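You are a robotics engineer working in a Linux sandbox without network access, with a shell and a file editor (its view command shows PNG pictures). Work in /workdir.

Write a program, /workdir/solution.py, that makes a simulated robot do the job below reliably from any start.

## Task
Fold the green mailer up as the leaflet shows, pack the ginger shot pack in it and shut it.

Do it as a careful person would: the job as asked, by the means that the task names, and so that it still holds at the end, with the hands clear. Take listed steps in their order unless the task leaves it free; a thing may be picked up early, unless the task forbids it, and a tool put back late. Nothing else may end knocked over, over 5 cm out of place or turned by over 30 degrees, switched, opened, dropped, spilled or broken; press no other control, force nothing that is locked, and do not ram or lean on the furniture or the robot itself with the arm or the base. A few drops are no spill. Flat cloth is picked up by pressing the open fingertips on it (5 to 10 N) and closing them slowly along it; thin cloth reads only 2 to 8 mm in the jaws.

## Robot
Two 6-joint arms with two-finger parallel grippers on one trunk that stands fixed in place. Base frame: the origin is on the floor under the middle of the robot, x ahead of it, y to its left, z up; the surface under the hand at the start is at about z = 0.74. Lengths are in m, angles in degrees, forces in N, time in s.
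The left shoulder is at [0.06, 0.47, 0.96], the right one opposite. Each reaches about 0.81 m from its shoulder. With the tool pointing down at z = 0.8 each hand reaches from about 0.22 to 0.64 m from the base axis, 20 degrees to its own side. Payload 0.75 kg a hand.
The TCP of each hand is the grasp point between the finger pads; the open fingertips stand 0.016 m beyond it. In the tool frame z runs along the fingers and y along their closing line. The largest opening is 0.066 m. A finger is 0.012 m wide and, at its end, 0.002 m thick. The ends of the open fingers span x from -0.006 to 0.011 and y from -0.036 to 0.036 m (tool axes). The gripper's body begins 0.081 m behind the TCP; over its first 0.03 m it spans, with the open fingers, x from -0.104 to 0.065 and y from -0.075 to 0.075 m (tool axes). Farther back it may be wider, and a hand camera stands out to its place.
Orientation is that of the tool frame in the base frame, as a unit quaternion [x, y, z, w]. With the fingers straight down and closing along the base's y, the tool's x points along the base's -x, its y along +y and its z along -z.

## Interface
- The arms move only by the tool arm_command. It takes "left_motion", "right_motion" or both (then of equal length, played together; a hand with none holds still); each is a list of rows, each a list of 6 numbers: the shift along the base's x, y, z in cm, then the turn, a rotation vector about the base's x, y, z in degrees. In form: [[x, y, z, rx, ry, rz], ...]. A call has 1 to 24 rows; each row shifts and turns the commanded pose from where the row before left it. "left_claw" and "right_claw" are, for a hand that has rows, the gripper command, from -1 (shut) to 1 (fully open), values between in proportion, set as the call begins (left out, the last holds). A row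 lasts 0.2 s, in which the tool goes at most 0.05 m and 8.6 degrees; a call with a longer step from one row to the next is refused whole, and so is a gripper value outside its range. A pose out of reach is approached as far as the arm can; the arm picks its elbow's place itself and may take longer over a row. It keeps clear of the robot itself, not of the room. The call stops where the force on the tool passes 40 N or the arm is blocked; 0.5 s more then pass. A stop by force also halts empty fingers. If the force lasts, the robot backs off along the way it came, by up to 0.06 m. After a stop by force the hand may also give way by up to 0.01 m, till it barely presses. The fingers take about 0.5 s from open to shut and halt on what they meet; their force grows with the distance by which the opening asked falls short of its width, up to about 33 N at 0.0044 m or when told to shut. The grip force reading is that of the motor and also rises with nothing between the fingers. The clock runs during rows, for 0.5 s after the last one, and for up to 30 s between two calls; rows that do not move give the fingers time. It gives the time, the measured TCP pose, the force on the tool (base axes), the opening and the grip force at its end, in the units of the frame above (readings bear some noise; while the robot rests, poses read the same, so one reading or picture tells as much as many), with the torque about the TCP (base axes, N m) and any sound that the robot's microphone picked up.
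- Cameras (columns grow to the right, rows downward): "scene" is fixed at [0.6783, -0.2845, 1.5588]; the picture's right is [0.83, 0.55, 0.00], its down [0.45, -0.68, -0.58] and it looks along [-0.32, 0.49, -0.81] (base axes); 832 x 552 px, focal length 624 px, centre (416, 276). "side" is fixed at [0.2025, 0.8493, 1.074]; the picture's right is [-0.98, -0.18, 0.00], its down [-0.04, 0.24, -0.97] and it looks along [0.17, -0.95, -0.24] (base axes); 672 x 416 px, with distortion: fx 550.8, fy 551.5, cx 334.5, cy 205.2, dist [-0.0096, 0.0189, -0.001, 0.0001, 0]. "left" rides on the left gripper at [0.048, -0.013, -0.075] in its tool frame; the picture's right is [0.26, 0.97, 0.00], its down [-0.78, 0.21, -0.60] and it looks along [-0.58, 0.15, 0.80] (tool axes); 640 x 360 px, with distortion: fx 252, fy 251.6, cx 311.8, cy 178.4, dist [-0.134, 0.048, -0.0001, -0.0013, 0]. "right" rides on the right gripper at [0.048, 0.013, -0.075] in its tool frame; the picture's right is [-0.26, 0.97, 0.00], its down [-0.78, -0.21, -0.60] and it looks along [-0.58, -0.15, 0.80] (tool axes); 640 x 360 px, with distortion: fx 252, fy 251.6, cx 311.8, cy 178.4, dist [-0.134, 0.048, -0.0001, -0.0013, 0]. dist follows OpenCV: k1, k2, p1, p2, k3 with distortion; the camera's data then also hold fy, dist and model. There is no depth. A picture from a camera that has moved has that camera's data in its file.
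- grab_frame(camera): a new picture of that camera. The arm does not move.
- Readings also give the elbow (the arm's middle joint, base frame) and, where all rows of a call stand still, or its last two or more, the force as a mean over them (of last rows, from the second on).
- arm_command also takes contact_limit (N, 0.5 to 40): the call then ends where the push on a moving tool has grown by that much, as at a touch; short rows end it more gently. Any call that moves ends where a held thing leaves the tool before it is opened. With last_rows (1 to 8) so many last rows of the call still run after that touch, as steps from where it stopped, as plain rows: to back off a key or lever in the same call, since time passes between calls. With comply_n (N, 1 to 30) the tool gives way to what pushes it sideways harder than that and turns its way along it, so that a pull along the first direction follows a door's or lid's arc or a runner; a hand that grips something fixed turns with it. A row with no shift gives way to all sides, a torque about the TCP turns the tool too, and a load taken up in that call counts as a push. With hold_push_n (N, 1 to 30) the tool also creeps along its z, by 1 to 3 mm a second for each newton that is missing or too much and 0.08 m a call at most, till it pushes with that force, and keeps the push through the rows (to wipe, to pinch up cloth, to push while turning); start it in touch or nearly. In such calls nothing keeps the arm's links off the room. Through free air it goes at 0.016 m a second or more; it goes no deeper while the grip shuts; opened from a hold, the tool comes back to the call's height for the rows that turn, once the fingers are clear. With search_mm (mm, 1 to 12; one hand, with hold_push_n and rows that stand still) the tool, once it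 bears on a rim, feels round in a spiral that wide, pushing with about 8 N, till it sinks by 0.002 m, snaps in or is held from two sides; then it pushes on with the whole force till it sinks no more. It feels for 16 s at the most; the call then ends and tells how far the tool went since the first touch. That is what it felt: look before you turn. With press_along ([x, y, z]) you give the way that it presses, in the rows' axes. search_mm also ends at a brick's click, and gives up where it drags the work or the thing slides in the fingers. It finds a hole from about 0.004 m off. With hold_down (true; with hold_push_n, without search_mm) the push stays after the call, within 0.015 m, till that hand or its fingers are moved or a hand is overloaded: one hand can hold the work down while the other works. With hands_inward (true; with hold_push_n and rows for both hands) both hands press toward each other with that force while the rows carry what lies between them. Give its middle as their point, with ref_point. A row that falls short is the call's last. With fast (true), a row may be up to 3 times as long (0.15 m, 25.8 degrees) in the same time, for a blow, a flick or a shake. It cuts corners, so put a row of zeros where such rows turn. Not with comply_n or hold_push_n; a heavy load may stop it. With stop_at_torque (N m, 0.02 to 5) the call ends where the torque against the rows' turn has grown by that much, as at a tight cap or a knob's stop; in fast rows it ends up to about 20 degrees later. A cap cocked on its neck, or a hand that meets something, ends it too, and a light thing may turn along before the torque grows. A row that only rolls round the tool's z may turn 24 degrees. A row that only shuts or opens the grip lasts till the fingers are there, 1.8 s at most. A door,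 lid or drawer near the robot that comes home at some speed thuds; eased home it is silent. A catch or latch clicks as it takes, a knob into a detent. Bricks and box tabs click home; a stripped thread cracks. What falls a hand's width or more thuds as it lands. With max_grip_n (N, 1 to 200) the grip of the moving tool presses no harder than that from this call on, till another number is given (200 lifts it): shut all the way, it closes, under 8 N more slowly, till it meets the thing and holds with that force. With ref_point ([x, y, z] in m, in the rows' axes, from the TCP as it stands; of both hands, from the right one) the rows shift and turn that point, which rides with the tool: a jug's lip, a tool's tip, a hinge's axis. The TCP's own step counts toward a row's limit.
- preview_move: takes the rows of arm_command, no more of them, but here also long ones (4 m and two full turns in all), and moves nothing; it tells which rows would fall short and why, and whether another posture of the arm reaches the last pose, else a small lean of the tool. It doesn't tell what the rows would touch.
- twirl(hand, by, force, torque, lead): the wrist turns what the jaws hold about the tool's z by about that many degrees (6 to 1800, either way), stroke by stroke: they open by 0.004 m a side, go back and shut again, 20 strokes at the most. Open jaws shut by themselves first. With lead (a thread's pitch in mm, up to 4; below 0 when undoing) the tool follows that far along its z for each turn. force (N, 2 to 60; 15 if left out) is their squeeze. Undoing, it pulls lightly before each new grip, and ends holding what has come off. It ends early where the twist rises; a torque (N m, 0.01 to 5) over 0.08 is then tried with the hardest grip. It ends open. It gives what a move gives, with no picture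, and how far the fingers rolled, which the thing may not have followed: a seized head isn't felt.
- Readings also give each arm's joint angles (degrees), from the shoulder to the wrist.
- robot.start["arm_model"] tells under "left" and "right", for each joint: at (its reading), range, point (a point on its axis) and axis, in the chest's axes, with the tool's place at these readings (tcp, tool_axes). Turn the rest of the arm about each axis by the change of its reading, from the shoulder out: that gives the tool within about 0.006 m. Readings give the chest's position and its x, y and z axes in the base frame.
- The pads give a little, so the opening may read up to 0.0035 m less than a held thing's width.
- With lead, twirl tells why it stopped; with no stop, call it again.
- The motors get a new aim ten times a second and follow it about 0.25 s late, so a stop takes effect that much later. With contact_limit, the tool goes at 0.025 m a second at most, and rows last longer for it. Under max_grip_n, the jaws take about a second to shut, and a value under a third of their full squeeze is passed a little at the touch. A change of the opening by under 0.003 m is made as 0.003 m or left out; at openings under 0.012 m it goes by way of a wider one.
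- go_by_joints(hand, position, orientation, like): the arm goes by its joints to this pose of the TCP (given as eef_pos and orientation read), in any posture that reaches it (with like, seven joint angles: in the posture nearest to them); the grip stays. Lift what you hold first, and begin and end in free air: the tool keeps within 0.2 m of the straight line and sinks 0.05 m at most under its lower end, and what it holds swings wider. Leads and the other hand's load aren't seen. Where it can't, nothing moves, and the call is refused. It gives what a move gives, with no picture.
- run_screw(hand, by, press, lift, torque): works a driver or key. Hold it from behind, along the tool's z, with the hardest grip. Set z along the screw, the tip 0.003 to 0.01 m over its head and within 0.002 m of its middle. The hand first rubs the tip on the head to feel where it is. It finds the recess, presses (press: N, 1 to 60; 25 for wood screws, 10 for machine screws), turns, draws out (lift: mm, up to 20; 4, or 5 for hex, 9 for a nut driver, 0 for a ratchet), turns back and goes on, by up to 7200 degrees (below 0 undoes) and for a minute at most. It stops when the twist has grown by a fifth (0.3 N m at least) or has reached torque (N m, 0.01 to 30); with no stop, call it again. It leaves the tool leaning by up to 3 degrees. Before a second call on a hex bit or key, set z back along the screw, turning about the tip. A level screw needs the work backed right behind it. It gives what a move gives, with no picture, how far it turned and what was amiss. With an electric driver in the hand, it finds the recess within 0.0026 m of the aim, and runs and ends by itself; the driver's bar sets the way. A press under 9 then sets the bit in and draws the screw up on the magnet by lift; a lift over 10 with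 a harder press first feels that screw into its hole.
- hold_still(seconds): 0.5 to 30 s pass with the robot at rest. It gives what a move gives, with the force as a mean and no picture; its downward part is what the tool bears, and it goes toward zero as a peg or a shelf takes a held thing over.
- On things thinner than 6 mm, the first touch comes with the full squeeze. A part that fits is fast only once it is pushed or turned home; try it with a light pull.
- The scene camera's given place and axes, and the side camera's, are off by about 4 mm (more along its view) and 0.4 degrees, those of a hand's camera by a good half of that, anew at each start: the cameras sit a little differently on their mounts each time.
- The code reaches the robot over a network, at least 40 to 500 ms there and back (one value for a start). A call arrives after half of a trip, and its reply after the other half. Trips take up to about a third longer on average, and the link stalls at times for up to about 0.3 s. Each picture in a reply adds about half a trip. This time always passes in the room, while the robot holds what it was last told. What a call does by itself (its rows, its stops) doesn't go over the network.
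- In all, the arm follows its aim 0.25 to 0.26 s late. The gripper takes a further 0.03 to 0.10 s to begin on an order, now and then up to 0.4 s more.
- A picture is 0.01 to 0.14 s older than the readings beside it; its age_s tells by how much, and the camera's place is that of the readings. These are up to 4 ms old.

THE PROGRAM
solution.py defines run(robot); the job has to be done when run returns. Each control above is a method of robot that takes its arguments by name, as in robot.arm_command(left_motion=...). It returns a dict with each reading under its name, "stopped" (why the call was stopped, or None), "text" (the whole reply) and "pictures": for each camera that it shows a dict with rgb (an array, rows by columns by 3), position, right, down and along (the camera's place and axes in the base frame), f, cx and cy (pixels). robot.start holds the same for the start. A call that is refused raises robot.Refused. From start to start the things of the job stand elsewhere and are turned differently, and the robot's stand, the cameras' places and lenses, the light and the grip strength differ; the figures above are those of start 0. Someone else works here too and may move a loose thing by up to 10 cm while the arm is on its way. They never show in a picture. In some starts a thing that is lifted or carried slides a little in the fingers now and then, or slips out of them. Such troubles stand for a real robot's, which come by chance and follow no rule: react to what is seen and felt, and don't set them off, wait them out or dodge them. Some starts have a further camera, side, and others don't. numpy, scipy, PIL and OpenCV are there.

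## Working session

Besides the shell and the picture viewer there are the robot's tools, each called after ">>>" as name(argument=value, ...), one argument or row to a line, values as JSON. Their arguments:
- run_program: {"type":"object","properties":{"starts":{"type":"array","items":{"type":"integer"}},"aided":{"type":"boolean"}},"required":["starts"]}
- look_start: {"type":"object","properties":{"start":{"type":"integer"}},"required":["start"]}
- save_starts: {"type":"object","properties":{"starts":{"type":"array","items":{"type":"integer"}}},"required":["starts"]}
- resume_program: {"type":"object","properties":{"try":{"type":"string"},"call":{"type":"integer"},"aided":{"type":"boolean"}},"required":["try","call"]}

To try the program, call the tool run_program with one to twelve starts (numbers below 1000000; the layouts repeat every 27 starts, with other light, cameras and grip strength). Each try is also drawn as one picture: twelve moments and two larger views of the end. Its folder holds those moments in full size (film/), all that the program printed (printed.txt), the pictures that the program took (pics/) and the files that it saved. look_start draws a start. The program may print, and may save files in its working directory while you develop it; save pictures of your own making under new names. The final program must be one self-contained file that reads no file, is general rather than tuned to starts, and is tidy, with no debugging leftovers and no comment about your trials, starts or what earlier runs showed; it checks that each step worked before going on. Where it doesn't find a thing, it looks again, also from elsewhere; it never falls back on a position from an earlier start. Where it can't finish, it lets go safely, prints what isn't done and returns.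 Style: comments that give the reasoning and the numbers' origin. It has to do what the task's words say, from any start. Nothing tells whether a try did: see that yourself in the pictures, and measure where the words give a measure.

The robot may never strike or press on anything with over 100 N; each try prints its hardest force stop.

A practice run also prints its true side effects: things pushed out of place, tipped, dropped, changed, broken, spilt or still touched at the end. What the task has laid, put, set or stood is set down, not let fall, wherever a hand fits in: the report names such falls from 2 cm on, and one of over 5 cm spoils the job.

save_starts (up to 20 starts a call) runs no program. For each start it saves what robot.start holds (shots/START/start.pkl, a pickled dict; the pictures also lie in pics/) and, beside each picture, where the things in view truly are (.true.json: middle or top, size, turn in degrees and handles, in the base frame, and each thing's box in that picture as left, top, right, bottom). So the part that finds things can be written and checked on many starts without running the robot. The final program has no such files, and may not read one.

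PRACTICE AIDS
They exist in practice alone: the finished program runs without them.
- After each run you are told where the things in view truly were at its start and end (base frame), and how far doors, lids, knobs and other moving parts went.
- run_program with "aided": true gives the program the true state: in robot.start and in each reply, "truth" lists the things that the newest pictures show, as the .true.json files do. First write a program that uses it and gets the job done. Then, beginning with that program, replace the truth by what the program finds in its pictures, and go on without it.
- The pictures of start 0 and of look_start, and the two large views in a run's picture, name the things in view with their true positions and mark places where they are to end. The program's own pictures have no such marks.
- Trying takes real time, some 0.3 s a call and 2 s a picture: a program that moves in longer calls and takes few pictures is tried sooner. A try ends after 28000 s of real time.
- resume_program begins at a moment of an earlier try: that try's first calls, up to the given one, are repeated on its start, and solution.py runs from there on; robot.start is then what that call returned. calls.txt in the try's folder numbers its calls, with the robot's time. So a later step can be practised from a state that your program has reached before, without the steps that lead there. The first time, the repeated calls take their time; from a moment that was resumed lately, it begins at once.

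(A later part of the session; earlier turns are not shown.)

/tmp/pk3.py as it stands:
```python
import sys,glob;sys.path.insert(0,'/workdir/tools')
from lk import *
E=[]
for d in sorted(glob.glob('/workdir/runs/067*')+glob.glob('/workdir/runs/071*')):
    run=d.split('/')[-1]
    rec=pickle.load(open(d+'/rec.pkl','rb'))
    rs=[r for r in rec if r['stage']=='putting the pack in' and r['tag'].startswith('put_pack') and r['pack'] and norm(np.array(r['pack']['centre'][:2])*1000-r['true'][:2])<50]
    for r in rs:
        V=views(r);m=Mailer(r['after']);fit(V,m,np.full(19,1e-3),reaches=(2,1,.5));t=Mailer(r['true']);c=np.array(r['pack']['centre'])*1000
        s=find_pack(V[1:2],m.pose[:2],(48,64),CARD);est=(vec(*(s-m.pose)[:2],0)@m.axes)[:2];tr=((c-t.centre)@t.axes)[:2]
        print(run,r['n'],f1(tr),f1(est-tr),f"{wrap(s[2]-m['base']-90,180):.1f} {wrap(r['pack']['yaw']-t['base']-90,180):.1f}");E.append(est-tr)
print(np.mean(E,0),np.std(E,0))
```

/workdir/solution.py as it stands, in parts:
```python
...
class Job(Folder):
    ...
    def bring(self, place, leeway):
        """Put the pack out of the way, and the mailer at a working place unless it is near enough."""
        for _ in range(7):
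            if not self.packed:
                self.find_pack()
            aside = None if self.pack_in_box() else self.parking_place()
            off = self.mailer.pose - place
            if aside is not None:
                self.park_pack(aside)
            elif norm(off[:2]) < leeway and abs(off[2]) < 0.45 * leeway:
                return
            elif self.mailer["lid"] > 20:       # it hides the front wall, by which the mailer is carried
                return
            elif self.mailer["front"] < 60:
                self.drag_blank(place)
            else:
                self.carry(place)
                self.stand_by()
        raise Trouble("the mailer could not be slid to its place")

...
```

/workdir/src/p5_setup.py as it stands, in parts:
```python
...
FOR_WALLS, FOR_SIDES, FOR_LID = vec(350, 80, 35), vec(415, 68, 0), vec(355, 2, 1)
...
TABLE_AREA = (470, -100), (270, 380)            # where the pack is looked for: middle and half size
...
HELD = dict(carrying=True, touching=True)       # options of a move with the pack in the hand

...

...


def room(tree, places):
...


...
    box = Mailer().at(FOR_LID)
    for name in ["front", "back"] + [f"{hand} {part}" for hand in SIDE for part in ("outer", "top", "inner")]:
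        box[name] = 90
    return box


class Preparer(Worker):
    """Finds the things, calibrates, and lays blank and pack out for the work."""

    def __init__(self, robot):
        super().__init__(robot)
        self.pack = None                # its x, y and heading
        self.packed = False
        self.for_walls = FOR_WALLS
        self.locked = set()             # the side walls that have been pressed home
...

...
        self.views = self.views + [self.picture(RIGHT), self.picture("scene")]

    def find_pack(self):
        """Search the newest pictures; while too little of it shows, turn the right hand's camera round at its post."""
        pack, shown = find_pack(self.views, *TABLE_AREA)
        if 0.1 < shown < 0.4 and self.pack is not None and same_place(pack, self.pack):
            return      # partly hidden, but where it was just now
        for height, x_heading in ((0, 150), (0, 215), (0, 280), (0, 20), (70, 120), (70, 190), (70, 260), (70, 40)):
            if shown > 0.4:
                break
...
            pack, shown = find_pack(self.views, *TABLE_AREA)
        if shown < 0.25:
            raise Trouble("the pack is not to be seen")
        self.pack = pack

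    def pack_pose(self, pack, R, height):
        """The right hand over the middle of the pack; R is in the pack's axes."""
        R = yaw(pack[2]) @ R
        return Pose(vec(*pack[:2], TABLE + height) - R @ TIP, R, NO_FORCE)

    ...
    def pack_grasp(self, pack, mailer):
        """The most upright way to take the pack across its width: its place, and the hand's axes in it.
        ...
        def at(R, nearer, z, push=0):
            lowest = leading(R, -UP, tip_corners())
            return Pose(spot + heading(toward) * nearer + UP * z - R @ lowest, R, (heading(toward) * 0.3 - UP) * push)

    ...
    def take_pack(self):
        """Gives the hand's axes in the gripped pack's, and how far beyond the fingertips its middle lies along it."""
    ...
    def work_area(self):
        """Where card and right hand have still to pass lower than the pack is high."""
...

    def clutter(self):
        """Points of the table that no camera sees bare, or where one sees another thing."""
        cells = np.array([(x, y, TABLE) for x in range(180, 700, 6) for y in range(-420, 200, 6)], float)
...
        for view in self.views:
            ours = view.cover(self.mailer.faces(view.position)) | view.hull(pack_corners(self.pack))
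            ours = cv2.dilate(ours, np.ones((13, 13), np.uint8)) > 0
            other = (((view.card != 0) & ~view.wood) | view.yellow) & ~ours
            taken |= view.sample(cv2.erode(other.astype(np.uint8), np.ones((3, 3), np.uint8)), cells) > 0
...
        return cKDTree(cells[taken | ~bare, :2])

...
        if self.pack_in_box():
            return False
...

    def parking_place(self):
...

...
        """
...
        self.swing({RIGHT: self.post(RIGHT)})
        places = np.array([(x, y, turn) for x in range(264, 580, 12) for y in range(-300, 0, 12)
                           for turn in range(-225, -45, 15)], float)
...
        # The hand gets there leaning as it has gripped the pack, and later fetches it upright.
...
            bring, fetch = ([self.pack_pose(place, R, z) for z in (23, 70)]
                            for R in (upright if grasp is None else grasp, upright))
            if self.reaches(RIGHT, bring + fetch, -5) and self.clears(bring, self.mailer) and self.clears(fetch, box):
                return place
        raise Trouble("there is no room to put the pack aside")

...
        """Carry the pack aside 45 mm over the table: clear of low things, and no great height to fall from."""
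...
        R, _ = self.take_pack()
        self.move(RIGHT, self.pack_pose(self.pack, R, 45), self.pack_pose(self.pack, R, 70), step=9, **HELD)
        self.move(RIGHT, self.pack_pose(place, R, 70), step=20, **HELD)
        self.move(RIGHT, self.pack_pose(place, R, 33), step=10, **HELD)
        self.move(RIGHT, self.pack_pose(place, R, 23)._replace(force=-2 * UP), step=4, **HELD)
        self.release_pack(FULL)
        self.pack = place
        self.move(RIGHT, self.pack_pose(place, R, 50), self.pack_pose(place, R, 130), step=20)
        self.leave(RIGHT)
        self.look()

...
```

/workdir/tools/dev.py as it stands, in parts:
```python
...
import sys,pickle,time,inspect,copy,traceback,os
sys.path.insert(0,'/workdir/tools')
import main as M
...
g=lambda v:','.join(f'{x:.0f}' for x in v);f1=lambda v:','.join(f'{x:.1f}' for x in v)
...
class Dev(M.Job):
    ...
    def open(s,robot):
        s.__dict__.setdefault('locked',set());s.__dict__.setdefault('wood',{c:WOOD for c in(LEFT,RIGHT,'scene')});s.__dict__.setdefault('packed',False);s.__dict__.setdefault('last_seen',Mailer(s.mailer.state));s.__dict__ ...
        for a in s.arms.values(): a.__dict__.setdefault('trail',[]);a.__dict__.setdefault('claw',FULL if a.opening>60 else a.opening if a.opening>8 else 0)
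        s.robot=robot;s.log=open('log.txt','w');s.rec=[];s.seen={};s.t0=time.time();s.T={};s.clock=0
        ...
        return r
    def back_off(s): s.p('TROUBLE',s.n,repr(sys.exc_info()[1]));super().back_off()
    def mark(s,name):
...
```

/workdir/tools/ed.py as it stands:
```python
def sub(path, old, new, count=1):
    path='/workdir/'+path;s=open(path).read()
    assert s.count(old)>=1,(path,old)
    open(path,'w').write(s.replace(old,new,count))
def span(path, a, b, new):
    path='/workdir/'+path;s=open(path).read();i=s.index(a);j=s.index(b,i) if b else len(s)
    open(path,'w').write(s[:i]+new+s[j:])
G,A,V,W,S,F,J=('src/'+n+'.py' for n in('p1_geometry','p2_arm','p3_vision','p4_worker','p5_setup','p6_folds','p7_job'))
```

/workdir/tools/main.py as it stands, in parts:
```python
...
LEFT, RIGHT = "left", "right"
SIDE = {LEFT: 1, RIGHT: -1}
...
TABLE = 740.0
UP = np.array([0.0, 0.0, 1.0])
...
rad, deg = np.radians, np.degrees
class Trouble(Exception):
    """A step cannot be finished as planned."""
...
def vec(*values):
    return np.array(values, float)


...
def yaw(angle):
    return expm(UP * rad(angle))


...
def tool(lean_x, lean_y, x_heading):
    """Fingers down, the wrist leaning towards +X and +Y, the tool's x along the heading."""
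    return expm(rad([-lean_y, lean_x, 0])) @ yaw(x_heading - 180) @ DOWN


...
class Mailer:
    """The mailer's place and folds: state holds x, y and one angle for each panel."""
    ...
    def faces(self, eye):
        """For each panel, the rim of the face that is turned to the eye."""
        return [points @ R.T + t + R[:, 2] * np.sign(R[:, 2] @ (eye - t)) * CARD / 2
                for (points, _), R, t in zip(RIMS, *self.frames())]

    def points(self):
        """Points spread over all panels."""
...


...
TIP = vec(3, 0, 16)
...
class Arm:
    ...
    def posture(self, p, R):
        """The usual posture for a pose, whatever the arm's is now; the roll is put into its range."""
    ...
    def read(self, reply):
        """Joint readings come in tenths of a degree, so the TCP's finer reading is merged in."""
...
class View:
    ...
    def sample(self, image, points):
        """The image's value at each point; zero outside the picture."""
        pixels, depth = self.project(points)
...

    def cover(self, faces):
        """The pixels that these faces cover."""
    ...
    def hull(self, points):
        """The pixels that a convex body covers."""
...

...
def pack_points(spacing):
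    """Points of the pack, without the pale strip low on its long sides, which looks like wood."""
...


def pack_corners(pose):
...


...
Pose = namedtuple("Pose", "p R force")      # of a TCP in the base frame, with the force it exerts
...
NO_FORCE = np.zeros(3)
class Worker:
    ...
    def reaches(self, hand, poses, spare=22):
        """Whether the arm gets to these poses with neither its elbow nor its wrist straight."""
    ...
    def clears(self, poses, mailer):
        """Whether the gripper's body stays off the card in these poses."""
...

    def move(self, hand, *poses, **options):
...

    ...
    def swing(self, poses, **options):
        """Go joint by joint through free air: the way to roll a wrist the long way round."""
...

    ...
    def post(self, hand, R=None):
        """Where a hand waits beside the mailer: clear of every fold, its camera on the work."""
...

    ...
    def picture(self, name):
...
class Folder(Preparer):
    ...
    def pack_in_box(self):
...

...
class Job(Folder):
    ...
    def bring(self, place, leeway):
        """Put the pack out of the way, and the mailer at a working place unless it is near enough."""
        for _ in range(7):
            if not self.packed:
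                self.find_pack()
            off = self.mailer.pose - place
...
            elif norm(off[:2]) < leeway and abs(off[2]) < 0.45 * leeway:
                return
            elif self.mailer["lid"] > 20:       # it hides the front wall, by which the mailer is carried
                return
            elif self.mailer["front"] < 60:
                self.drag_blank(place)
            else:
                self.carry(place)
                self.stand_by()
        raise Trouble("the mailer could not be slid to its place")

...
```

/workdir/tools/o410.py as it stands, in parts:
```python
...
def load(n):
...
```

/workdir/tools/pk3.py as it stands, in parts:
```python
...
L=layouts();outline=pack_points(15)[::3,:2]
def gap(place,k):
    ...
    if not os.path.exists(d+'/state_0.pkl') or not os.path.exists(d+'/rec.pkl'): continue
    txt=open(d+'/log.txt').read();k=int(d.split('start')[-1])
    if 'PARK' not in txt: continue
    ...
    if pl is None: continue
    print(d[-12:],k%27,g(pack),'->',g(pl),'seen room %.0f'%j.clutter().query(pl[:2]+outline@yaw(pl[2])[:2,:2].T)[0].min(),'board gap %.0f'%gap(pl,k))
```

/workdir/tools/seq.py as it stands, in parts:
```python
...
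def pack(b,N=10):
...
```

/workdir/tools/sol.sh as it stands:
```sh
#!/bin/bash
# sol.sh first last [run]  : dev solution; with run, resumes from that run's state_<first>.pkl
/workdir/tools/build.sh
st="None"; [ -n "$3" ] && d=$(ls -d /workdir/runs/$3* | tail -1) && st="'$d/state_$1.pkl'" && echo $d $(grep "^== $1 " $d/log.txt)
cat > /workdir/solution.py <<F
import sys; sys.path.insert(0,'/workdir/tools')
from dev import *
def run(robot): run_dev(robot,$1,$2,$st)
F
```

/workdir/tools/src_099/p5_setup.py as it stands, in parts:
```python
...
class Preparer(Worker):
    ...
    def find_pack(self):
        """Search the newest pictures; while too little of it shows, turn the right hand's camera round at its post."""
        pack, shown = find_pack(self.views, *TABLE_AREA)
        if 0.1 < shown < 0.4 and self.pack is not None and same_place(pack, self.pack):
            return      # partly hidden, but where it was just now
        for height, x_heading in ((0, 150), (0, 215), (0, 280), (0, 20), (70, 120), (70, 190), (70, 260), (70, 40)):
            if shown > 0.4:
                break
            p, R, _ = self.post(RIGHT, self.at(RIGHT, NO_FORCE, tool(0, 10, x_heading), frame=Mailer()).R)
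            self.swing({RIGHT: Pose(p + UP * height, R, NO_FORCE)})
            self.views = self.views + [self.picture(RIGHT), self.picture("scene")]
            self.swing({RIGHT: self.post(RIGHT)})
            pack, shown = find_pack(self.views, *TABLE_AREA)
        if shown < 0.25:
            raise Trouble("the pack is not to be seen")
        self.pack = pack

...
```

View /workdir/view/a.png

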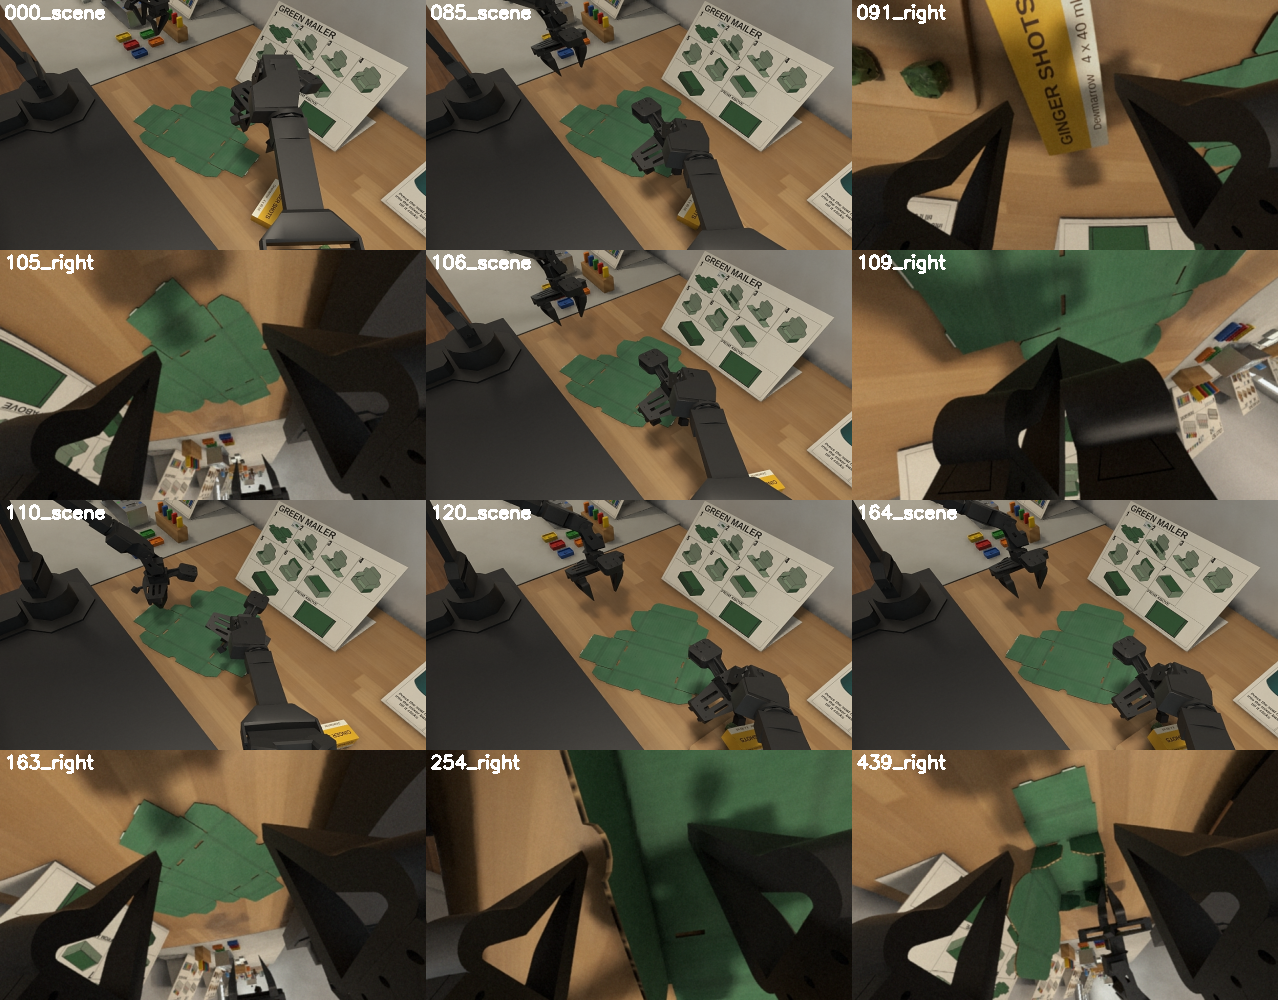

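```bash
cd /workdir; cmp solution.py tools/final_099.py && echo "solution is final_099"; grep -n -A8 "^def pack_points" src/p*.py | cut -d- -f3-; python3 - <<'E'
import sys; sys.path.insert(0,'/workdir/tools')
from ed import *
sub(S,'''    def find_pack(self):
        """Search the newest''','''    def glance(self, point, x_heading):
        """Add pictures with the right hand's fingertips at a point and its camera turned another way."""
        R = self.at(RIGHT, NO_FORCE, tool(0, 10, x_heading), frame=Mailer()).R
        self.swing({RIGHT: Pose(point - R @ TIP, R, NO_FORCE)})
        self.views = self.views + [self.picture(RIGHT), self.picture("scene")]

    def find_pack(self):
        """Search the newest''')
sub(S,'''            p, R, _ = self.post(RIGHT, self.at(RIGHT, NO_FORCE, tool(0, 10, x_heading), frame=Mailer()).R)
            self.swing({RIGHT: Pose(p + UP * height, R, NO_FORCE)})
            self.views = self.views + [self.picture(RIGHT), self.picture("scene")]
            self.swing({RIGHT: self.post(RIGHT)})
''','''            post = self.post(RIGHT)
            self.glance(post.p + post.R @ TIP + UP * height, x_heading)
            self.swing({RIGHT: post})
''')
s=open('/workdir/src/p5_setup.py').read()
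a=s.index("    def clutter(self):"); b=s.index("        self.move(RIGHT, self.pack_pose(self.pack, R, 45)")
s=s[:a]+'''    def clutter(self):
        """Points of the table that no camera sees bare, or where one sees another thing."""
        cells = np.array([(x, y, TABLE) for x in range(180, 700, 6) for y in range(-420, 200, 6)], float)
        covered = np.vstack([self.mailer.points()[:, :2], pack_outline(self.pack)])
        bare, taken = cKDTree(covered).query(cells[:, :2])[0] < 15, np.zeros(len(cells), bool)
        for view in self.views:
            ours = view.cover(self.mailer.faces(view.position)) | view.hull(pack_corners(self.pack))
            ours = cv2.dilate(ours, np.ones((13, 13), np.uint8)) > 0
            other = (((view.card != 0) & ~view.wood) | view.yellow) & ~ours
            taken |= view.sample(cv2.erode(other.astype(np.uint8), np.ones((3, 3), np.uint8)), cells) > 0
            bare |= view.sample(view.wood, cells) > 0
        return cKDTree(cells[taken | ~bare, :2])

    def pack_in_the_way(self):
        """Whether the work would knock the pack, or the finished box keep the hand from it."""
        if self.pack_in_box():
            return False
        return room(self.work_area(), [self.pack])[0] < 12 or self.pack_grasp(self.pack, open_box())[0] is None

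    def parking_place(self):
        """A near place out of the way with most room round it.

        A board of the table's colour does not show, but 55 mm from the things on it is also clear of its edge.
        """
        for x_heading in (40, 120, 190, 260):
            self.glance(OVER_TABLE, x_heading)
        self.swing({RIGHT: self.post(RIGHT)})
        places = np.array([(x, y, turn) for x in range(264, 580, 12) for y in range(-300, 0, 12)
                           for turn in range(-225, -45, 15)], float)
        places = places[room(self.work_area(), places) > 22]
        free = np.minimum(room(self.clutter(), places), 55)
        score = free - 0.06 * norm(places[:, :2] - self.pack[:2], axis=1)
        # The hand gets there leaning as it has gripped the pack, and later fetches it upright.
        upright, grasp, box = tool(0, 0, 0), self.pack_grasp(self.pack, self.mailer)[1], open_box()
        for place in places[[i for i in np.argsort(-score)[:600] if free[i] > 10]]:
            bring, fetch = ([self.pack_pose(place, R, z) for z in (23, 70)]
                            for R in (upright if grasp is None else grasp, upright))
            if self.reaches(RIGHT, bring + fetch, -5) and self.clears(bring, self.mailer) and self.clears(fetch, box):
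                return place
        raise Trouble("there is no room to put the pack aside")

    def park_pack(self):
        """Carry the pack aside 45 mm over the table: clear of low things, and no great height to fall from."""
        place = self.parking_place()
        R, _ = self.take_pack()
'''+s[b:]
s=s.replace('''class Preparer(Worker):''','''def pack_outline(place):
    return place[:2] + PACK_PLAN @ yaw(place[2])[:2, :2].T


def room(tree, places):
    """How far the pack would be from the tree's points at each of these places."""
    return vec(*[tree.query(pack_outline(place))[0].min() for place in places])


def open_box():
    """The mailer as it will stand when the pack is fetched."""
    box = Mailer().at(FOR_LID)
    for name in ["front", "back"] + [f"{hand} {part}" for hand in SIDE for part in ("outer", "top", "inner")]:
        box[name] = 90
    return box


class Preparer(Worker):''',1)
s=s.replace('''HELD = dict(''','''OVER_TABLE = vec(390, -195, TABLE + 205)        # from where the right hand sees the table beside the work
PACK_PLAN = pack_points(15)[::3, :2]            # the pack as points on the table
HELD = dict(''',1)
open('/workdir/src/p5_setup.py','w').write(s)
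sub(J,'''            aside = None if self.pack_in_box() else self.parking_place()
            off = self.mailer.pose - place
            if aside is not None:
                self.park_pack(aside)
''','''            off = self.mailer.pose - place
            if self.pack_in_the_way():
                self.park_pack()
''')
E
tools/build.sh; awk 'length>120' tools/main.py; python3 - <<'E'
import sys;sys.path.insert(0,'/workdir/tools')
from dev import *
print(len(PACK_PLAN),cKDTree(PACK_PLAN).query(np.array([(x,y) for x in np.linspace(-62,62,40) for y in np.linspace(-27,27,20)]))[0].max())
m=Mailer().at((0,0,0));print(len(m.points()),cKDTree(m.points()[:,:2]).query(np.array([(x,y) for x in range(-90,150,3) for y in range(-70,70,3)]))[0].max())
j=pickle.load(open('/workdir/runs/084_start297/state_0.pkl','rb'))
for h in(40,120,190,260):
    R=j.at(RIGHT,NO_FORCE,tool(0,10,h),frame=Mailer()).R;print(h,deg(j.arms[RIGHT].posture(OVER_TABLE-R@TIP,R)))
E
```

```text
solution is final_099
src/p3_vision.py:230:def pack_points(spacing):
    """Points of the pack, without the pale strip low on its long sides, which looks like wood."""
    xs, ys = (np.linspace(-1, 1, int(size / spacing) + 2) * size / 2 for size in PACK_SIZE[:2])
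    return np.array([p for x in xs for y in ys for p in ((x, y, PACK_SIZE[2]), (x, y, 11), (x, y / 2, 0))]) + UP * TABLE


def pack_corners(pose):
    return pack_points(200) @ yaw(pose[2]).T + vec(*pose[:2], 0)

50 9.377536378860185
870 28.92051294762904
40 [  35.7   12.    94.9    7.    70.5 -111.7]
120 [ 35.5  12.6  94.    7.   70.9 -31.9]
190 [35.  12.5 94.2  7.1 70.8 37.6]
260 [ 34.9  11.9  95.1   7.2  70.4 107.5]
```

```bash
cd /workdir; python3 - <<'E'
import sys; sys.path.insert(0,'/workdir/tools')
from ed import *
sub(S,'''        covered = np.vstack([self.mailer.points()[:, :2], pack_outline(self.pack)])
        bare, taken = cKDTree(covered).query(cells[:, :2])[0] < 15, np.zeros(len(cells), bool)
''','''        # Under the card and the pack the table cannot show; the card's points are up to 30 mm from any spot on it.
        covered = np.vstack([self.mailer.points()[:, :2], pack_outline(self.pack)])
        bare, taken = cKDTree(covered).query(cells[:, :2])[0] < 30, np.zeros(len(cells), bool)
''')
s=open('/workdir/tools/dev.py').read()
s=s.replace("""    def back_off(s): s.p(""","""    def clutter(s):
        t=super().clutter();pickle.dump(dict(cells=t.data,pack=s.pack,mailer=s.mailer.state,off=s.off,work=s.work_area().data),open(f'clutter_{s.n}.pkl','wb'));return t
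    def back_off(s): s.p(""",1)
open('/workdir/tools/dev.py','w').write(s)
E
cat > tools/clut.py <<'E'
"""clut.py runprefix: clutter (red), work area (grey), board (white), pack before (yellow) and parked (cyan)"""
import sys,glob,re;sys.path.insert(0,'/workdir/tools')
from pk3 import *
T=[]
for d in sorted(glob.glob('/workdir/runs/'+sys.argv[1]+'*')):
    k=int(d.split('start')[-1]);P=[np.array(re.findall(r'-?[\d.]+',l),float) for l in open(d+'/log.txt') if l.startswith('PARK')]
    for f,pl in zip(sorted(glob.glob(d+'/clutter_*.pkl')),P+[None]*9):
        c=pickle.load(open(f,'rb'));im=np.zeros((330,310,3),np.uint8);px=lambda p:(int((200-p[1])/2),int((760-p[0])/2))
        for p in c['work']: cv2.circle(im,px(p),1,(90,90,90),-1)
        for p in c['cells']: cv2.circle(im,px(p),1,(0,0,255),-1)
        if k%27 in L: b=L[k%27]+(-36,-85)+c['off'][:2];cv2.rectangle(im,px(b-(75,115)),px(b+(75,115)),(255,255,255),1)
        for q,col in((c['pack'],(0,255,255)),(pl,(255,255,0))):
            if q is not None: cv2.polylines(im,[cv2.convexHull(np.array([px(p) for p in pack_outline(q)]))],True,col,1)
        cv2.putText(im,f'{k} ({k%27})',(4,18),0,.6,(255,255,255),2);T.append(im)
        if pl is not None: print(k,k%27,g(c['pack']),'->',g(pl),'seen room %.0f'%room(cKDTree(c['cells']),[pl])[0],'board gap %.0f'%gap(pl-np.r_[c['off'][:2],0],k))
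T+=[T[0]*0]*(-len(T)%4)
cv2.imwrite('/workdir/view/a.png',np.vstack([np.hstack(T[i:i+4]) for i in range(0,len(T),4)]))
E
tools/sol.sh -1 0; cat solution.py
```

```text
import sys; sys.path.insert(0,'/workdir/tools')
from dev import *
def run(robot): run_dev(robot,-1,0,None)
```

>>> run_program(
  starts=[434,430,432,303,211,240],
  aided=true,
)

```text
start 434: the program ran to its end; ended at 222 s after 124 calls; force stops 0; side effects: none; picture: runs/101_start434/film.png
truly, at the start (base frame, m): green mailer middle [0.34, 0.206, 0.741], turned -69.0 degrees; ginger shot pack middle [0.368, -0.099, 0.758], turned -158.0 degrees; green mailer inside top [0.344, 0.208, 0.743], turned -69.0 degrees; green mailer right inner wall middle [0.399, 0.05, 0.741], turned to 0.0 degrees (shut 90.0, open 0.0); green mailer right wall top middle [0.389, 0.076, 0.741], turned to 0.0 degrees (shut 90.0, open 0.0); green mailer right front ear middle [0.307, 0.079, 0.741], turned to -0.0 degrees (shut 90.0, open 0.0); green mailer right outer wall middle [0.38, 0.101, 0.741], turned to 0.0 degrees (shut 90.0, open 0.0); kale wad middle [0.381, -0.2, 0.764], turned -85.0 degrees; green mailer left back ear middle [0.372, 0.334, 0.741], turned to 0.0 degrees (shut 90.0, open 0.0); green mailer left inner wall middle [0.281, 0.362, 0.741], turned to 0.0 degrees (shut 90.0, open 0.0); green mailer left lid wing middle [0.449, 0.348, 0.741], turned to 0.0 degrees (shut 90.0, open 0.0); green mailer left wall top middle [0.29, 0.337, 0.741], turned to 0.0 degrees (shut 90.0, open 0.0); pineapple cube middle [0.31, -0.225, 0.764], turned -111.0 degrees; green mailer left outer wall middle [0.3, 0.312, 0.741], turned to -0.0 degrees (shut 90.0, open 0.0); green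 mailer right back ear middle [0.448, 0.132, 0.741], turned to 0.0 degrees (shut 90.0, open 0.0); kale wad middle [0.377, -0.257, 0.764], turned -98.0 degrees
truly, at the end (base frame, m): green mailer middle [0.351, 0.078, 0.742], turned -55.0 degrees; ginger shot pack middle [0.501, -0.204, 0.758], turned -106.0 degrees; green mailer inside top [0.354, 0.08, 0.743], turned -55.0 degrees; kale wad middle [0.381, -0.2, 0.764], turned -85.0 degrees; pineapple cube middle [0.31, -0.225, 0.764], turned -111.0 degrees; green mailer right front ear middle [0.35, -0.053, 0.742], turned to 0.0 degrees (shut 90.0, open 0.0); green mailer left back ear middle [0.351, 0.209, 0.742], turned to 0.1 degrees (shut 90.0, open 0.0); green mailer left lid wing middle [0.423, 0.242, 0.742], turned to 0.0 degrees (shut 90.0, open 0.0); kale wad middle [0.377, -0.257, 0.764], turned -98.0 degrees; green mailer left inner wall middle [0.256, 0.215, 0.742], turned to -0.0 degrees (shut 90.0, open 0.0); green mailer left wall top middle [0.271, 0.193, 0.742], turned to 0.3 degrees (shut 90.0, open 0.0); green mailer right inner wall middle [0.446, -0.059, 0.742], turned to -0.0 degrees (shut 90.0, open 0.0); green mailer left outer wall middle [0.287, 0.17, 0.742], turned to -0.0 degrees (shut 90.0, open 0.0); green mailer right wall top middle [0.43, -0.037, 0.742], turned to 0.2 degrees (shut 90.0, open 0.0); pineapple cube middle [0.305, -0.285, 0.764], turned -97.0 degrees; green mailer right outer wall middle [0.415, -0.015, 0.742], turned to -0.0 degrees (shut 90.0, open 0.0)
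truly, parts that move: green mailer right inner wall turns from 90 (shut) to 0 (open) degrees: 0 at the start, 0 to 0 on the way, -0 at the end; green mailer right wall top turns from 90 (shut) to 0 (open) degrees: 0 at the start, 0 to 0.2 on the way, 0.2 at the end; green mailer right front ear turns from 90 (shut) to 0 (open) degrees: -0 at the start, -0 to -0 on the way, 0 at the end; green mailer right outer wall turns from 90 (shut) to 0 (open) degrees: 0 at the start, 0 to 0 on the way, -0 at the end; green mailer left back ear turns from 90 (shut) to 0 (open) degrees: 0 at the start, 0 to 0.1 on the way, 0.1 at the end; green mailer left inner wall turns from 90 (shut) to 0 (open) degrees: 0 at the start, 0 to 0 on the way, -0 at the end; green mailer left lid wing turns from 90 (shut) to 0 (open) degrees: 0 at the start, 0 to 0 on the way, 0 at the end; green mailer left wall top turns from 90 (shut) to 0 (open) degrees: 0 at the start, 0 to 0.3 on the way, 0.3 at the end

start 430: the program ran to its end; ended at 223 s after 123 calls; force stops 0; side effects: none; picture: runs/101_start430/film.png
truly, at the start (base frame, m): green mailer middle [0.284, 0.126, 0.741], turned -80.0 degrees; ginger shot pack middle [0.513, -0.018, 0.758], turned 21.0 degrees; green mailer inside top [0.288, 0.127, 0.743], turned -80.0 degrees; green mailer right inner wall middle [0.314, -0.037, 0.741], turned to 0.0 degrees (shut 90.0, open 0.0); green mailer right wall top middle [0.309, -0.011, 0.741], turned to 0.0 degrees (shut 90.0, open 0.0); green mailer right outer wall middle [0.304, 0.016, 0.741], turned to 0.0 degrees (shut 90.0, open 0.0); green mailer right back ear middle [0.377, 0.034, 0.741], turned to 0.0 degrees (shut 90.0, open 0.0); green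 mailer right front ear middle [0.23, 0.007, 0.741], turned to -0.0 degrees (shut 90.0, open 0.0); green mailer right lid wing middle [0.451, 0.061, 0.741], turned to 0.0 degrees (shut 90.0, open 0.0); green mailer back wall middle [0.36, 0.14, 0.741], turned to -0.0 degrees (shut 90.0, open 0.0); kale wad middle [0.431, -0.2, 0.764], turned -85.0 degrees; pineapple cube middle [0.36, -0.225, 0.764], turned -111.0 degrees; green mailer lid middle [0.433, 0.154, 0.741], turned to -0.0 degrees (shut 90.0, open 0.0); green mailer front wall middle [0.209, 0.113, 0.741], turned to 0.0 degrees (shut 90.0, open 0.0); green mailer left back ear middle [0.339, 0.246, 0.741], turned to 0.0 degrees (shut 90.0, open 0.0); green mailer left inner wall middle [0.254, 0.29, 0.741], turned to 0.0 degrees (shut 90.0, open 0.0)
truly, at the end (base frame, m): green mailer middle [0.363, 0.081, 0.742], turned -58.0 degrees; ginger shot pack middle [0.55, -0.188, 0.758], turned 75.0 degrees; green mailer inside top [0.366, 0.083, 0.743], turned -58.0 degrees; pineapple cube middle [0.36, -0.225, 0.764], turned -111.0 degrees; kale wad middle [0.431, -0.2, 0.764], turned -85.0 degrees; green mailer right front ear middle [0.355, -0.05, 0.742], turned to 0.0 degrees (shut 90.0, open 0.0); green mailer left back ear middle [0.371, 0.212, 0.742], turned to 0.0 degrees (shut 90.0, open 0.0); green mailer left inner wall middle [0.276, 0.223, 0.742], turned to -0.0 degrees (shut 90.0, open 0.0); green mailer left lid wing middle [0.444, 0.241, 0.742], turned to 0.0 degrees (shut 90.0, open 0.0); green mailer left wall top middle [0.29, 0.2, 0.742], turned to 0.2 degrees (shut 90.0, open 0.0); green mailer right inner wall middle [0.45, -0.061, 0.741], turned to 0.0 degrees (shut 90.0, open 0.0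); green mailer right wall top middle [0.436, -0.038, 0.742], turned to -0.1 degrees (shut 90.0, open 0.0); kale wad middle [0.427, -0.257, 0.764], turned -98.0 degrees; green mailer left outer wall middle [0.304, 0.177, 0.742], turned to -0.0 degrees (shut 90.0, open 0.0); green mailer right outer wall middle [0.422, -0.015, 0.742], turned to 0.0 degrees (shut 90.0, open 0.0); pineapple cube middle [0.355, -0.285, 0.764], turned -97.0 degrees
truly, parts that move: green mailer right inner wall turns from 90 (shut) to 0 (open) degrees: 0 at the start, 0 to 0.1 on the way, 0 at the end; green mailer right wall top turns from 90 (shut) to 0 (open) degrees: 0 at the start, -0.1 to 0 on the way, -0.1 at the end; green mailer right outer wall turns from 90 (shut) to 0 (open) degrees: 0 at the start, 0 to 0 on the way, 0 at the end; green mailer right back ear turns from 90 (shut) to 0 (open) degrees: 0 at the start, 0 to 0 on the way, 0 at the end; green mailer right front ear turns from 90 (shut) to 0 (open) degrees: -0 at the start, -0 to -0 on the way, 0 at the end; green mailer right lid wing turns from 90 (shut) to 0 (open) degrees: 0 at the start, 0 to 0 on the way, 0 at the end; green mailer back wall turns from 90 (shut) to 0 (open) degrees: -0 at the start, -0 to -0 on the way, -0 at the end; green mailer lid turns from 90 (shut) to 0 (open) degrees: -0 at the start, -0 to -0 on the way, 0 at the end

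start 432: the program ran to its end; ended at 228 s after 123 calls; force stops 0; side effects: none; picture: runs/101_start432/film.png
truly, at the start (base frame, m): green mailer middle [0.283, 0.094, 0.741], turned -70.0 degrees; ginger shot pack middle [0.393, -0.127, 0.758], turned 5.0 degrees; green mailer inside top [0.287, 0.096, 0.743], turned -70.0 degrees; green mailer right inner wall middle [0.341, -0.062, 0.741], turned to 0.0 degrees (shut 90.0, open 0.0); green mailer right wall top middle [0.332, -0.037, 0.741], turned to 0.0 degrees (shut 90.0, open 0.0); green mailer right outer wall middle [0.322, -0.011, 0.741], turned to 0.0 degrees (shut 90.0, open 0.0); green mailer right front ear middle [0.25, -0.032, 0.741], turned to -0.0 degrees (shut 90.0, open 0.0); green mailer right back ear middle [0.391, 0.02, 0.741], turned to 0.0 degrees (shut 90.0, open 0.0); green mailer left lid wing middle [0.393, 0.236, 0.741], turned to 0.0 degrees (shut 90.0, open 0.0); kale wad middle [0.381, -0.25, 0.764], turned -85.0 degrees; pineapple cube middle [0.31, -0.275, 0.764], turned -111.0 degrees; green mailer tuck flap middle [0.492, 0.172, 0.741], turned to 0.0 degrees (shut 90.0, open 0.0); green mailer lid middle [0.425, 0.147, 0.741], turned to -0.0 degrees (shut 90.0, open 0.0); green mailer left back ear middle [0.316, 0.221, 0.741], turned to 0.0 degrees (shut 90.0, open 0.0); green mailer right lid wing middle [0.459, 0.059, 0.741], turned to 0.0 degrees (shut 90.0, open 0.0); green mailer front wall middle [0.211, 0.068, 0.741], turned to 0.0 degrees (shut 90.0, open 0.0)
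truly, at the end (base frame, m): green mailer middle [0.352, 0.081, 0.742], turned -57.0 degrees; ginger shot pack middle [0.49, -0.267, 0.758], turned 104.0 degrees; green mailer inside top [0.355, 0.083, 0.743], turned -57.0 degrees; green mailer right front ear middle [0.347, -0.05, 0.742], turned to 0.0 degrees (shut 90.0, open 0.0); green mailer left back ear middle [0.357, 0.212, 0.742], turned to 0.0 degrees (shut 90.0, open 0.0); green mailer left lid wing middle [0.429, 0.243, 0.742], turned to 0.0 degrees (shut 90.0, open 0.0); kale wad middle [0.381, -0.25, 0.764], turned -85.0 degrees; green mailer left inner wall middle [0.262, 0.221, 0.742], turned to -0.0 degrees (shut 90.0, open 0.0); green mailer left wall top middle [0.276, 0.198, 0.742], turned to -0.0 degrees (shut 90.0, open 0.0); green mailer right inner wall middle [0.442, -0.059, 0.742], turned to -0.0 degrees (shut 90.0, open 0.0); green mailer right wall top middle [0.427, -0.037, 0.742], turned to 0.2 degrees (shut 90.0, open 0.0); green mailer left outer wall middle [0.291, 0.175, 0.742], turned to 0.0 degrees (shut 90.0, open 0.0); pineapple cube middle [0.31, -0.275, 0.764], turned -111.0 degrees; green mailer right outer wall middle [0.413, -0.014, 0.742], turned to -0.0 degrees (shut 90.0, open 0.0); kale wad middle [0.377, -0.307, 0.764], turned -98.0 degrees; green mailer front wall middle [0.288, 0.04, 0.742], turned to 0.0 degrees (shut 90.0, open 0.0)
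truly, parts that move: green mailer right inner wall turns from 90 (shut) to 0 (open) degrees: 0 at the start, 0 to 0 on the way, -0 at the end; green mailer right wall top turns from 90 (shut) to 0 (open) degrees: 0 at the start, 0 to 0.2 on the way, 0.2 at the end; green mailer right outer wall turns from 90 (shut) to 0 (open) degrees: 0 at the start, 0 to 0 on the way, -0 at the end; green mailer right front ear turns from 90 (shut) to 0 (open) degrees: -0 at the start, -0 to -0 on the way, 0 at the end; green mailer right back ear turns from 90 (shut) to 0 (open) degrees: 0 at the start, 0 to 0 on the way, 0 at the end; green mailer left lid wing turns from 90 (shut) to 0 (open) degrees: 0 at the start, 0 to 0 on the way, 0 at the end; green mailer tuck flap turns from 90 (shut) to 0 (open) degrees: 0 at the start, 0 to 0 on the way, 0 at the end; green mailer lid turns from 90 (shut) to 0 (open) degrees: -0 at the start, -0 to -0 on the way, 0 at the end

start 303: the program ran to its end; ended at 229 s after 122 calls; force stops 0; side effects: none; picture: runs/101_start303/film.png
truly, at the start (base frame, m): green mailer middle [0.333, 0.093, 0.741], turned -111.0 degrees; ginger shot pack middle [0.421, -0.131, 0.758], turned -167.0 degrees; green mailer inside top [0.336, 0.091, 0.743], turned -111.0 degrees; green mailer left outer wall middle [0.372, 0.198, 0.741], turned to -0.0 degrees (shut 90.0, open 0.0); green mailer left wall top middle [0.382, 0.224, 0.741], turned to 0.0 degrees (shut 90.0, open 0.0); green mailer left back ear middle [0.441, 0.167, 0.741], turned to 0.0 degrees (shut 90.0, open 0.0); green mailer left inner wall middle [0.391, 0.249, 0.741], turned to 0.0 degrees (shut 90.0, open 0.0); green mailer left front ear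 middle [0.3, 0.22, 0.741], turned to -0.0 degrees (shut 90.0, open 0.0); green mailer back wall middle [0.404, 0.066, 0.741], turned to -0.0 degrees (shut 90.0, open 0.0); green mailer front wall middle [0.261, 0.12, 0.741], turned to 0.0 degrees (shut 90.0, open 0.0); green mailer left lid wing middle [0.509, 0.127, 0.741], turned to 0.0 degrees (shut 90.0, open 0.0); green mailer lid middle [0.474, 0.04, 0.741], turned to -0.0 degrees (shut 90.0, open 0.0); green mailer right outer wall middle [0.293, -0.012, 0.741], turned to 0.0 degrees (shut 90.0, open 0.0); green mailer right back ear middle [0.365, -0.034, 0.741], turned to 0.0 degrees (shut 90.0, open 0.0); green mailer right inner wall middle [0.274, -0.063, 0.741], turned to 0.0 degrees (shut 90.0, open 0.0); green mailer right wall top middle [0.283, -0.038, 0.741], turned to 0.0 degrees (shut 90.0, open 0.0)
truly, at the end (base frame, m): green mailer middle [0.347, 0.074, 0.742], turned -57.0 degrees; ginger shot pack middle [0.502, -0.207, 0.758], turned -104.0 degrees; green mailer inside top [0.35, 0.076, 0.743], turned -57.0 degrees; green mailer right front ear middle [0.342, -0.057, 0.742], turned to 0.0 degrees (shut 90.0, open 0.0); green mailer left back ear middle [0.352, 0.205, 0.742], turned to 0.0 degrees (shut 90.0, open 0.0); kale wad middle [0.381, -0.25, 0.764], turned -85.0 degrees; green mailer left lid wing middle [0.425, 0.236, 0.742], turned to 0.0 degrees (shut 90.0, open 0.0); green mailer left inner wall middle [0.257, 0.214, 0.742], turned to -0.0 degrees (shut 90.0, open 0.0); green mailer left wall top middle [0.271, 0.192, 0.742], turned to 0.2 degrees (shut 90.0, open 0.0); green mailer right inner wall middle [0.437, -0.066, 0.742], turned to 0.0 degrees (shut 90.0, open 0.0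); pineapple cube middle [0.31, -0.275, 0.764], turned -111.0 degrees; green mailer right wall top middle [0.422, -0.044, 0.742], turned to 0.2 degrees (shut 90.0, open 0.0); green mailer left outer wall middle [0.286, 0.169, 0.741], turned to -0.0 degrees (shut 90.0, open 0.0); green mailer right outer wall middle [0.408, -0.021, 0.741], turned to -0.0 degrees (shut 90.0, open 0.0); kale wad middle [0.377, -0.307, 0.764], turned -98.0 degrees; green mailer front wall middle [0.283, 0.033, 0.742], turned to 0.0 degrees (shut 90.0, open 0.0)
truly, parts that move: green mailer left outer wall turns from 90 (shut) to 0 (open) degrees: -0 at the start, -0 to -0 on the way, -0 at the end; green mailer left wall top turns from 90 (shut) to 0 (open) degrees: 0 at the start, 0 to 0.2 on the way, 0.2 at the end; green mailer left back ear turns from 90 (shut) to 0 (open) degrees: 0 at the start, 0 to 0 on the way, 0 at the end; green mailer left inner wall turns from 90 (shut) to 0 (open) degrees: 0 at the start, 0 to 0 on the way, -0 at the end; green mailer left front ear turns from 90 (shut) to 0 (open) degrees: -0 at the start, -0 to -0 on the way, 0 at the end; green mailer back wall turns from 90 (shut) to 0 (open) degrees: -0 at the start, -0 to -0 on the way, -0 at the end; green mailer front wall turns from 90 (shut) to 0 (open) degrees: 0 at the start, 0 to 0 on the way, 0 at the end; green mailer left lid wing turns from 90 (shut) to 0 (open) degrees: 0 at the start, 0 to 0 on the way, 0 at the end

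start 211: the program ran to its end; ended at 222 s after 122 calls; force stops 0; side effects: none; picture: runs/101_start211/film.png
truly, at the start (base frame, m): green mailer middle [0.4, 0.157, 0.741], turned -63.0 degrees; ginger shot pack middle [0.391, -0.134, 0.758], turned -171.0 degrees; green mailer inside top [0.404, 0.158, 0.743], turned -63.0 degrees; green mailer right front ear middle [0.381, 0.027, 0.741], turned to -0.0 degrees (shut 90.0, open 0.0); green mailer left outer wall middle [0.35, 0.257, 0.741], turned to -0.0 degrees (shut 90.0, open 0.0); green mailer left wall top middle [0.337, 0.282, 0.741], turned to 0.0 degrees (shut 90.0, open 0.0); green mailer left front ear middle [0.285, 0.219, 0.741], turned to -0.0 degrees (shut 90.0, open 0.0); green mailer left back ear middle [0.419, 0.286, 0.741], turned to 0.0 degrees (shut 90.0, open 0.0); green mailer left inner wall middle [0.325, 0.306, 0.741], turned to 0.0 degrees (shut 90.0, open 0.0); green mailer front wall middle [0.332, 0.122, 0.741], turned to 0.0 degrees (shut 90.0, open 0.0); green mailer right inner wall middle [0.475, 0.008, 0.741], turned to 0.0 degrees (shut 90.0, open 0.0); green mailer right wall top middle [0.463, 0.032, 0.741], turned to 0.0 degrees (shut 90.0, open 0.0); green mailer back wall middle [0.469, 0.191, 0.741], turned to -0.0 degrees (shut 90.0, open 0.0); green mailer right outer wall middle [0.45, 0.056, 0.741], turned to -0.0 degrees (shut 90.0, open 0.0); green mailer left lid wing middle [0.494, 0.309, 0.741], turned to 0.0 degrees (shut 90.0, open 0.0); kale wad middle [0.431, -0.25, 0.764], turned -85.0 degrees
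truly, at the end (base frame, m): green mailer middle [0.38, 0.071, 0.742], turned -55.0 degrees; ginger shot pack middle [0.522, -0.212, 0.758], turned -75.0 degrees; green mailer inside top [0.383, 0.073, 0.743], turned -55.0 degrees; green mailer right front ear middle [0.38, -0.06, 0.742], turned to 0.0 degrees (shut 90.0, open 0.0); green mailer left back ear middle [0.379, 0.202, 0.742], turned to 0.0 degrees (shut 90.0, open 0.0); green mailer left lid wing middle [0.45, 0.236, 0.742], turned to 0.0 degrees (shut 90.0, open 0.0); kale wad middle [0.431, -0.25, 0.764], turned -85.0 degrees; pineapple cube middle [0.36, -0.275, 0.764], turned -111.0 degrees; green mailer left inner wall middle [0.283, 0.207, 0.742], turned to -0.0 degrees (shut 90.0, open 0.0); green mailer left wall top middle [0.299, 0.185, 0.742], turned to 0.2 degrees (shut 90.0, open 0.0); green mailer right inner wall middle [0.476, -0.065, 0.742], turned to -0.0 degrees (shut 90.0, open 0.0); green mailer right wall top middle [0.46, -0.043, 0.742], turned to 0.1 degrees (shut 90.0, open 0.0); green mailer left outer wall middle [0.314, 0.163, 0.741], turned to -0.0 degrees (shut 90.0, open 0.0); green mailer right outer wall middle [0.445, -0.021, 0.741], turned to -0.0 degrees (shut 90.0, open 0.0); kale wad middle [0.427, -0.307, 0.764], turned -98.0 degrees; green mailer front wall middle [0.317, 0.027, 0.742], turned to 0.0 degrees (shut 90.0, open 0.0)
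truly, parts that move: green mailer right front ear turns from 90 (shut) to 0 (open) degrees: -0 at the start, -0 to -0 on the way, 0 at the end; green mailer left outer wall turns from 90 (shut) to 0 (open) degrees: -0 at the start, -0 to -0 on the way, -0 at the end; green mailer left wall top turns from 90 (shut) to 0 (open) degrees: 0 at the start, 0 to 0.2 on the way, 0.2 at the end; green mailer left front ear turns from 90 (shut) to 0 (open) degrees: -0 at the start, -0 to -0 on the way, 0 at the end; green mailer left back ear turns from 90 (shut) to 0 (open) degrees: 0 at the start, 0 to 0 on the way, 0 at the end; green mailer left inner wall turns from 90 (shut) to 0 (open) degrees: 0 at the start, 0 to 0 on the way, -0 at the end; green mailer front wall turns from 90 (shut) to 0 (open) degrees: 0 at the start, 0 to 0 on the way, 0 at the end; green mailer right inner wall turns from 90 (shut) to 0 (open) degrees: 0 at the start, 0 to 0 on the way, -0 at the end

start 240: the program ran to its end; ended at 200 s after 122 calls; force stops 0; side effects: none; picture: runs/101_start240/film.png
truly, at the start (base frame, m): green mailer middle [0.367, 0.115, 0.741], turned -74.0 degrees; ginger shot pack middle [0.508, -0.115, 0.758], turned 46.0 degrees; green mailer inside top [0.371, 0.116, 0.743], turned -74.0 degrees; green mailer left back ear middle [0.411, 0.239, 0.741], turned to 0.0 degrees (shut 90.0, open 0.0); green mailer left lid wing middle [0.489, 0.247, 0.741], turned to 0.0 degrees (shut 90.0, open 0.0); green mailer left outer wall middle [0.337, 0.224, 0.741], turned to -0.0 degrees (shut 90.0, open 0.0); green mailer left wall top middle [0.329, 0.25, 0.741], turned to 0.0 degrees (shut 90.0, open 0.0); green mailer left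 inner wall middle [0.322, 0.276, 0.741], turned to 0.0 degrees (shut 90.0, open 0.0); green mailer back wall middle [0.441, 0.136, 0.741], turned to -0.0 degrees (shut 90.0, open 0.0); green mailer lid middle [0.513, 0.156, 0.741], turned to -0.0 degrees (shut 90.0, open 0.0); green mailer right inner wall middle [0.412, -0.045, 0.741], turned to 0.0 degrees (shut 90.0, open 0.0); green mailer right front ear middle [0.323, -0.009, 0.741], turned to -0.0 degrees (shut 90.0, open 0.0); green mailer right wall top middle [0.405, -0.02, 0.741], turned to 0.0 degrees (shut 90.0, open 0.0); green mailer left front ear middle [0.266, 0.199, 0.741], turned to -0.0 degrees (shut 90.0, open 0.0); pineapple cube middle [0.41, -0.275, 0.764], turned -111.0 degrees; green mailer right outer wall middle [0.397, 0.007, 0.741], turned to 0.0 degrees (shut 90.0, open 0.0)
truly, at the end (base frame, m): green mailer middle [0.35, 0.08, 0.742], turned -57.0 degrees; ginger shot pack middle [0.575, -0.179, 0.758], turned 120.0 degrees; green mailer inside top [0.354, 0.082, 0.743], turned -57.0 degrees; green mailer left back ear middle [0.355, 0.211, 0.742], turned to 0.0 degrees (shut 90.0, open 0.0); green mailer right front ear middle [0.346, -0.051, 0.742], turned to 0.0 degrees (shut 90.0, open 0.0); green mailer left lid wing middle [0.427, 0.242, 0.742], turned to 0.0 degrees (shut 90.0, open 0.0); green mailer left inner wall middle [0.26, 0.22, 0.742], turned to -0.0 degrees (shut 90.0, open 0.0); green mailer left wall top middle [0.274, 0.197, 0.742], turned to 0.2 degrees (shut 90.0, open 0.0); green mailer right inner wall middle [0.441, -0.06, 0.742], turned to 0.0 degrees (shut 90.0, open 0.0); green mailer left outer wall middle [0.289, 0.174, 0.742], turned to -0.0 degrees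 (shut 90.0, open 0.0); green mailer right wall top middle [0.427, -0.037, 0.742], turned to -0.1 degrees (shut 90.0, open 0.0); green mailer right outer wall middle [0.412, -0.014, 0.742], turned to 0.0 degrees (shut 90.0, open 0.0); pineapple cube middle [0.41, -0.275, 0.764], turned -111.0 degrees; kale wad middle [0.481, -0.25, 0.764], turned -85.0 degrees; green mailer front wall middle [0.287, 0.038, 0.742], turned to 0.0 degrees (shut 90.0, open 0.0); green mailer back wall middle [0.415, 0.122, 0.742], turned to -0.0 degrees (shut 90.0, open 0.0)
truly, parts that move: green mailer left back ear turns from 90 (shut) to 0 (open) degrees: 0 at the start, 0 to 0 on the way, 0 at the end; green mailer left lid wing turns from 90 (shut) to 0 (open) degrees: 0 at the start, 0 to 0 on the way, 0 at the end; green mailer left outer wall turns from 90 (shut) to 0 (open) degrees: -0 at the start, -0 to -0 on the way, -0 at the end; green mailer left wall top turns from 90 (shut) to 0 (open) degrees: 0 at the start, 0 to 0.2 on the way, 0.2 at the end; green mailer left inner wall turns from 90 (shut) to 0 (open) degrees: 0 at the start, 0 to 0 on the way, -0 at the end; green mailer back wall turns from 90 (shut) to 0 (open) degrees: -0 at the start, -0 to -0 on the way, -0 at the end; green mailer lid turns from 90 (shut) to 0 (open) degrees: -0 at the start, -0 to -0 on the way, 0 at the end; green mailer right inner wall turns from 90 (shut) to 0 (open) degrees: 0 at the start, 0 to 0.1 on the way, 0 at the end
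```

```bash
cd /workdir; cp tools/final_099.py solution.py; python3 tools/clut.py 101; grep -h "TROUBLE\|Error\|Trouble" runs/101*/log.txt
```

```text
211 22 384,-129,10 -> 516,-204,-75 seen room 56 board gap 25
240 24 511,-113,46 -> 576,-180,-60 seen room 66 board gap 40
303 6 422,-127,14 -> 504,-204,-105 seen room 72 board gap 41
430 25 514,-11,21 -> 552,-180,-105 seen room 62 board gap 40
432 0 394,-124,6 -> 492,-264,-75 seen room 61 board gap 29
434 2 371,-103,18 -> 504,-204,-105 seen room 60 board gap 43
```

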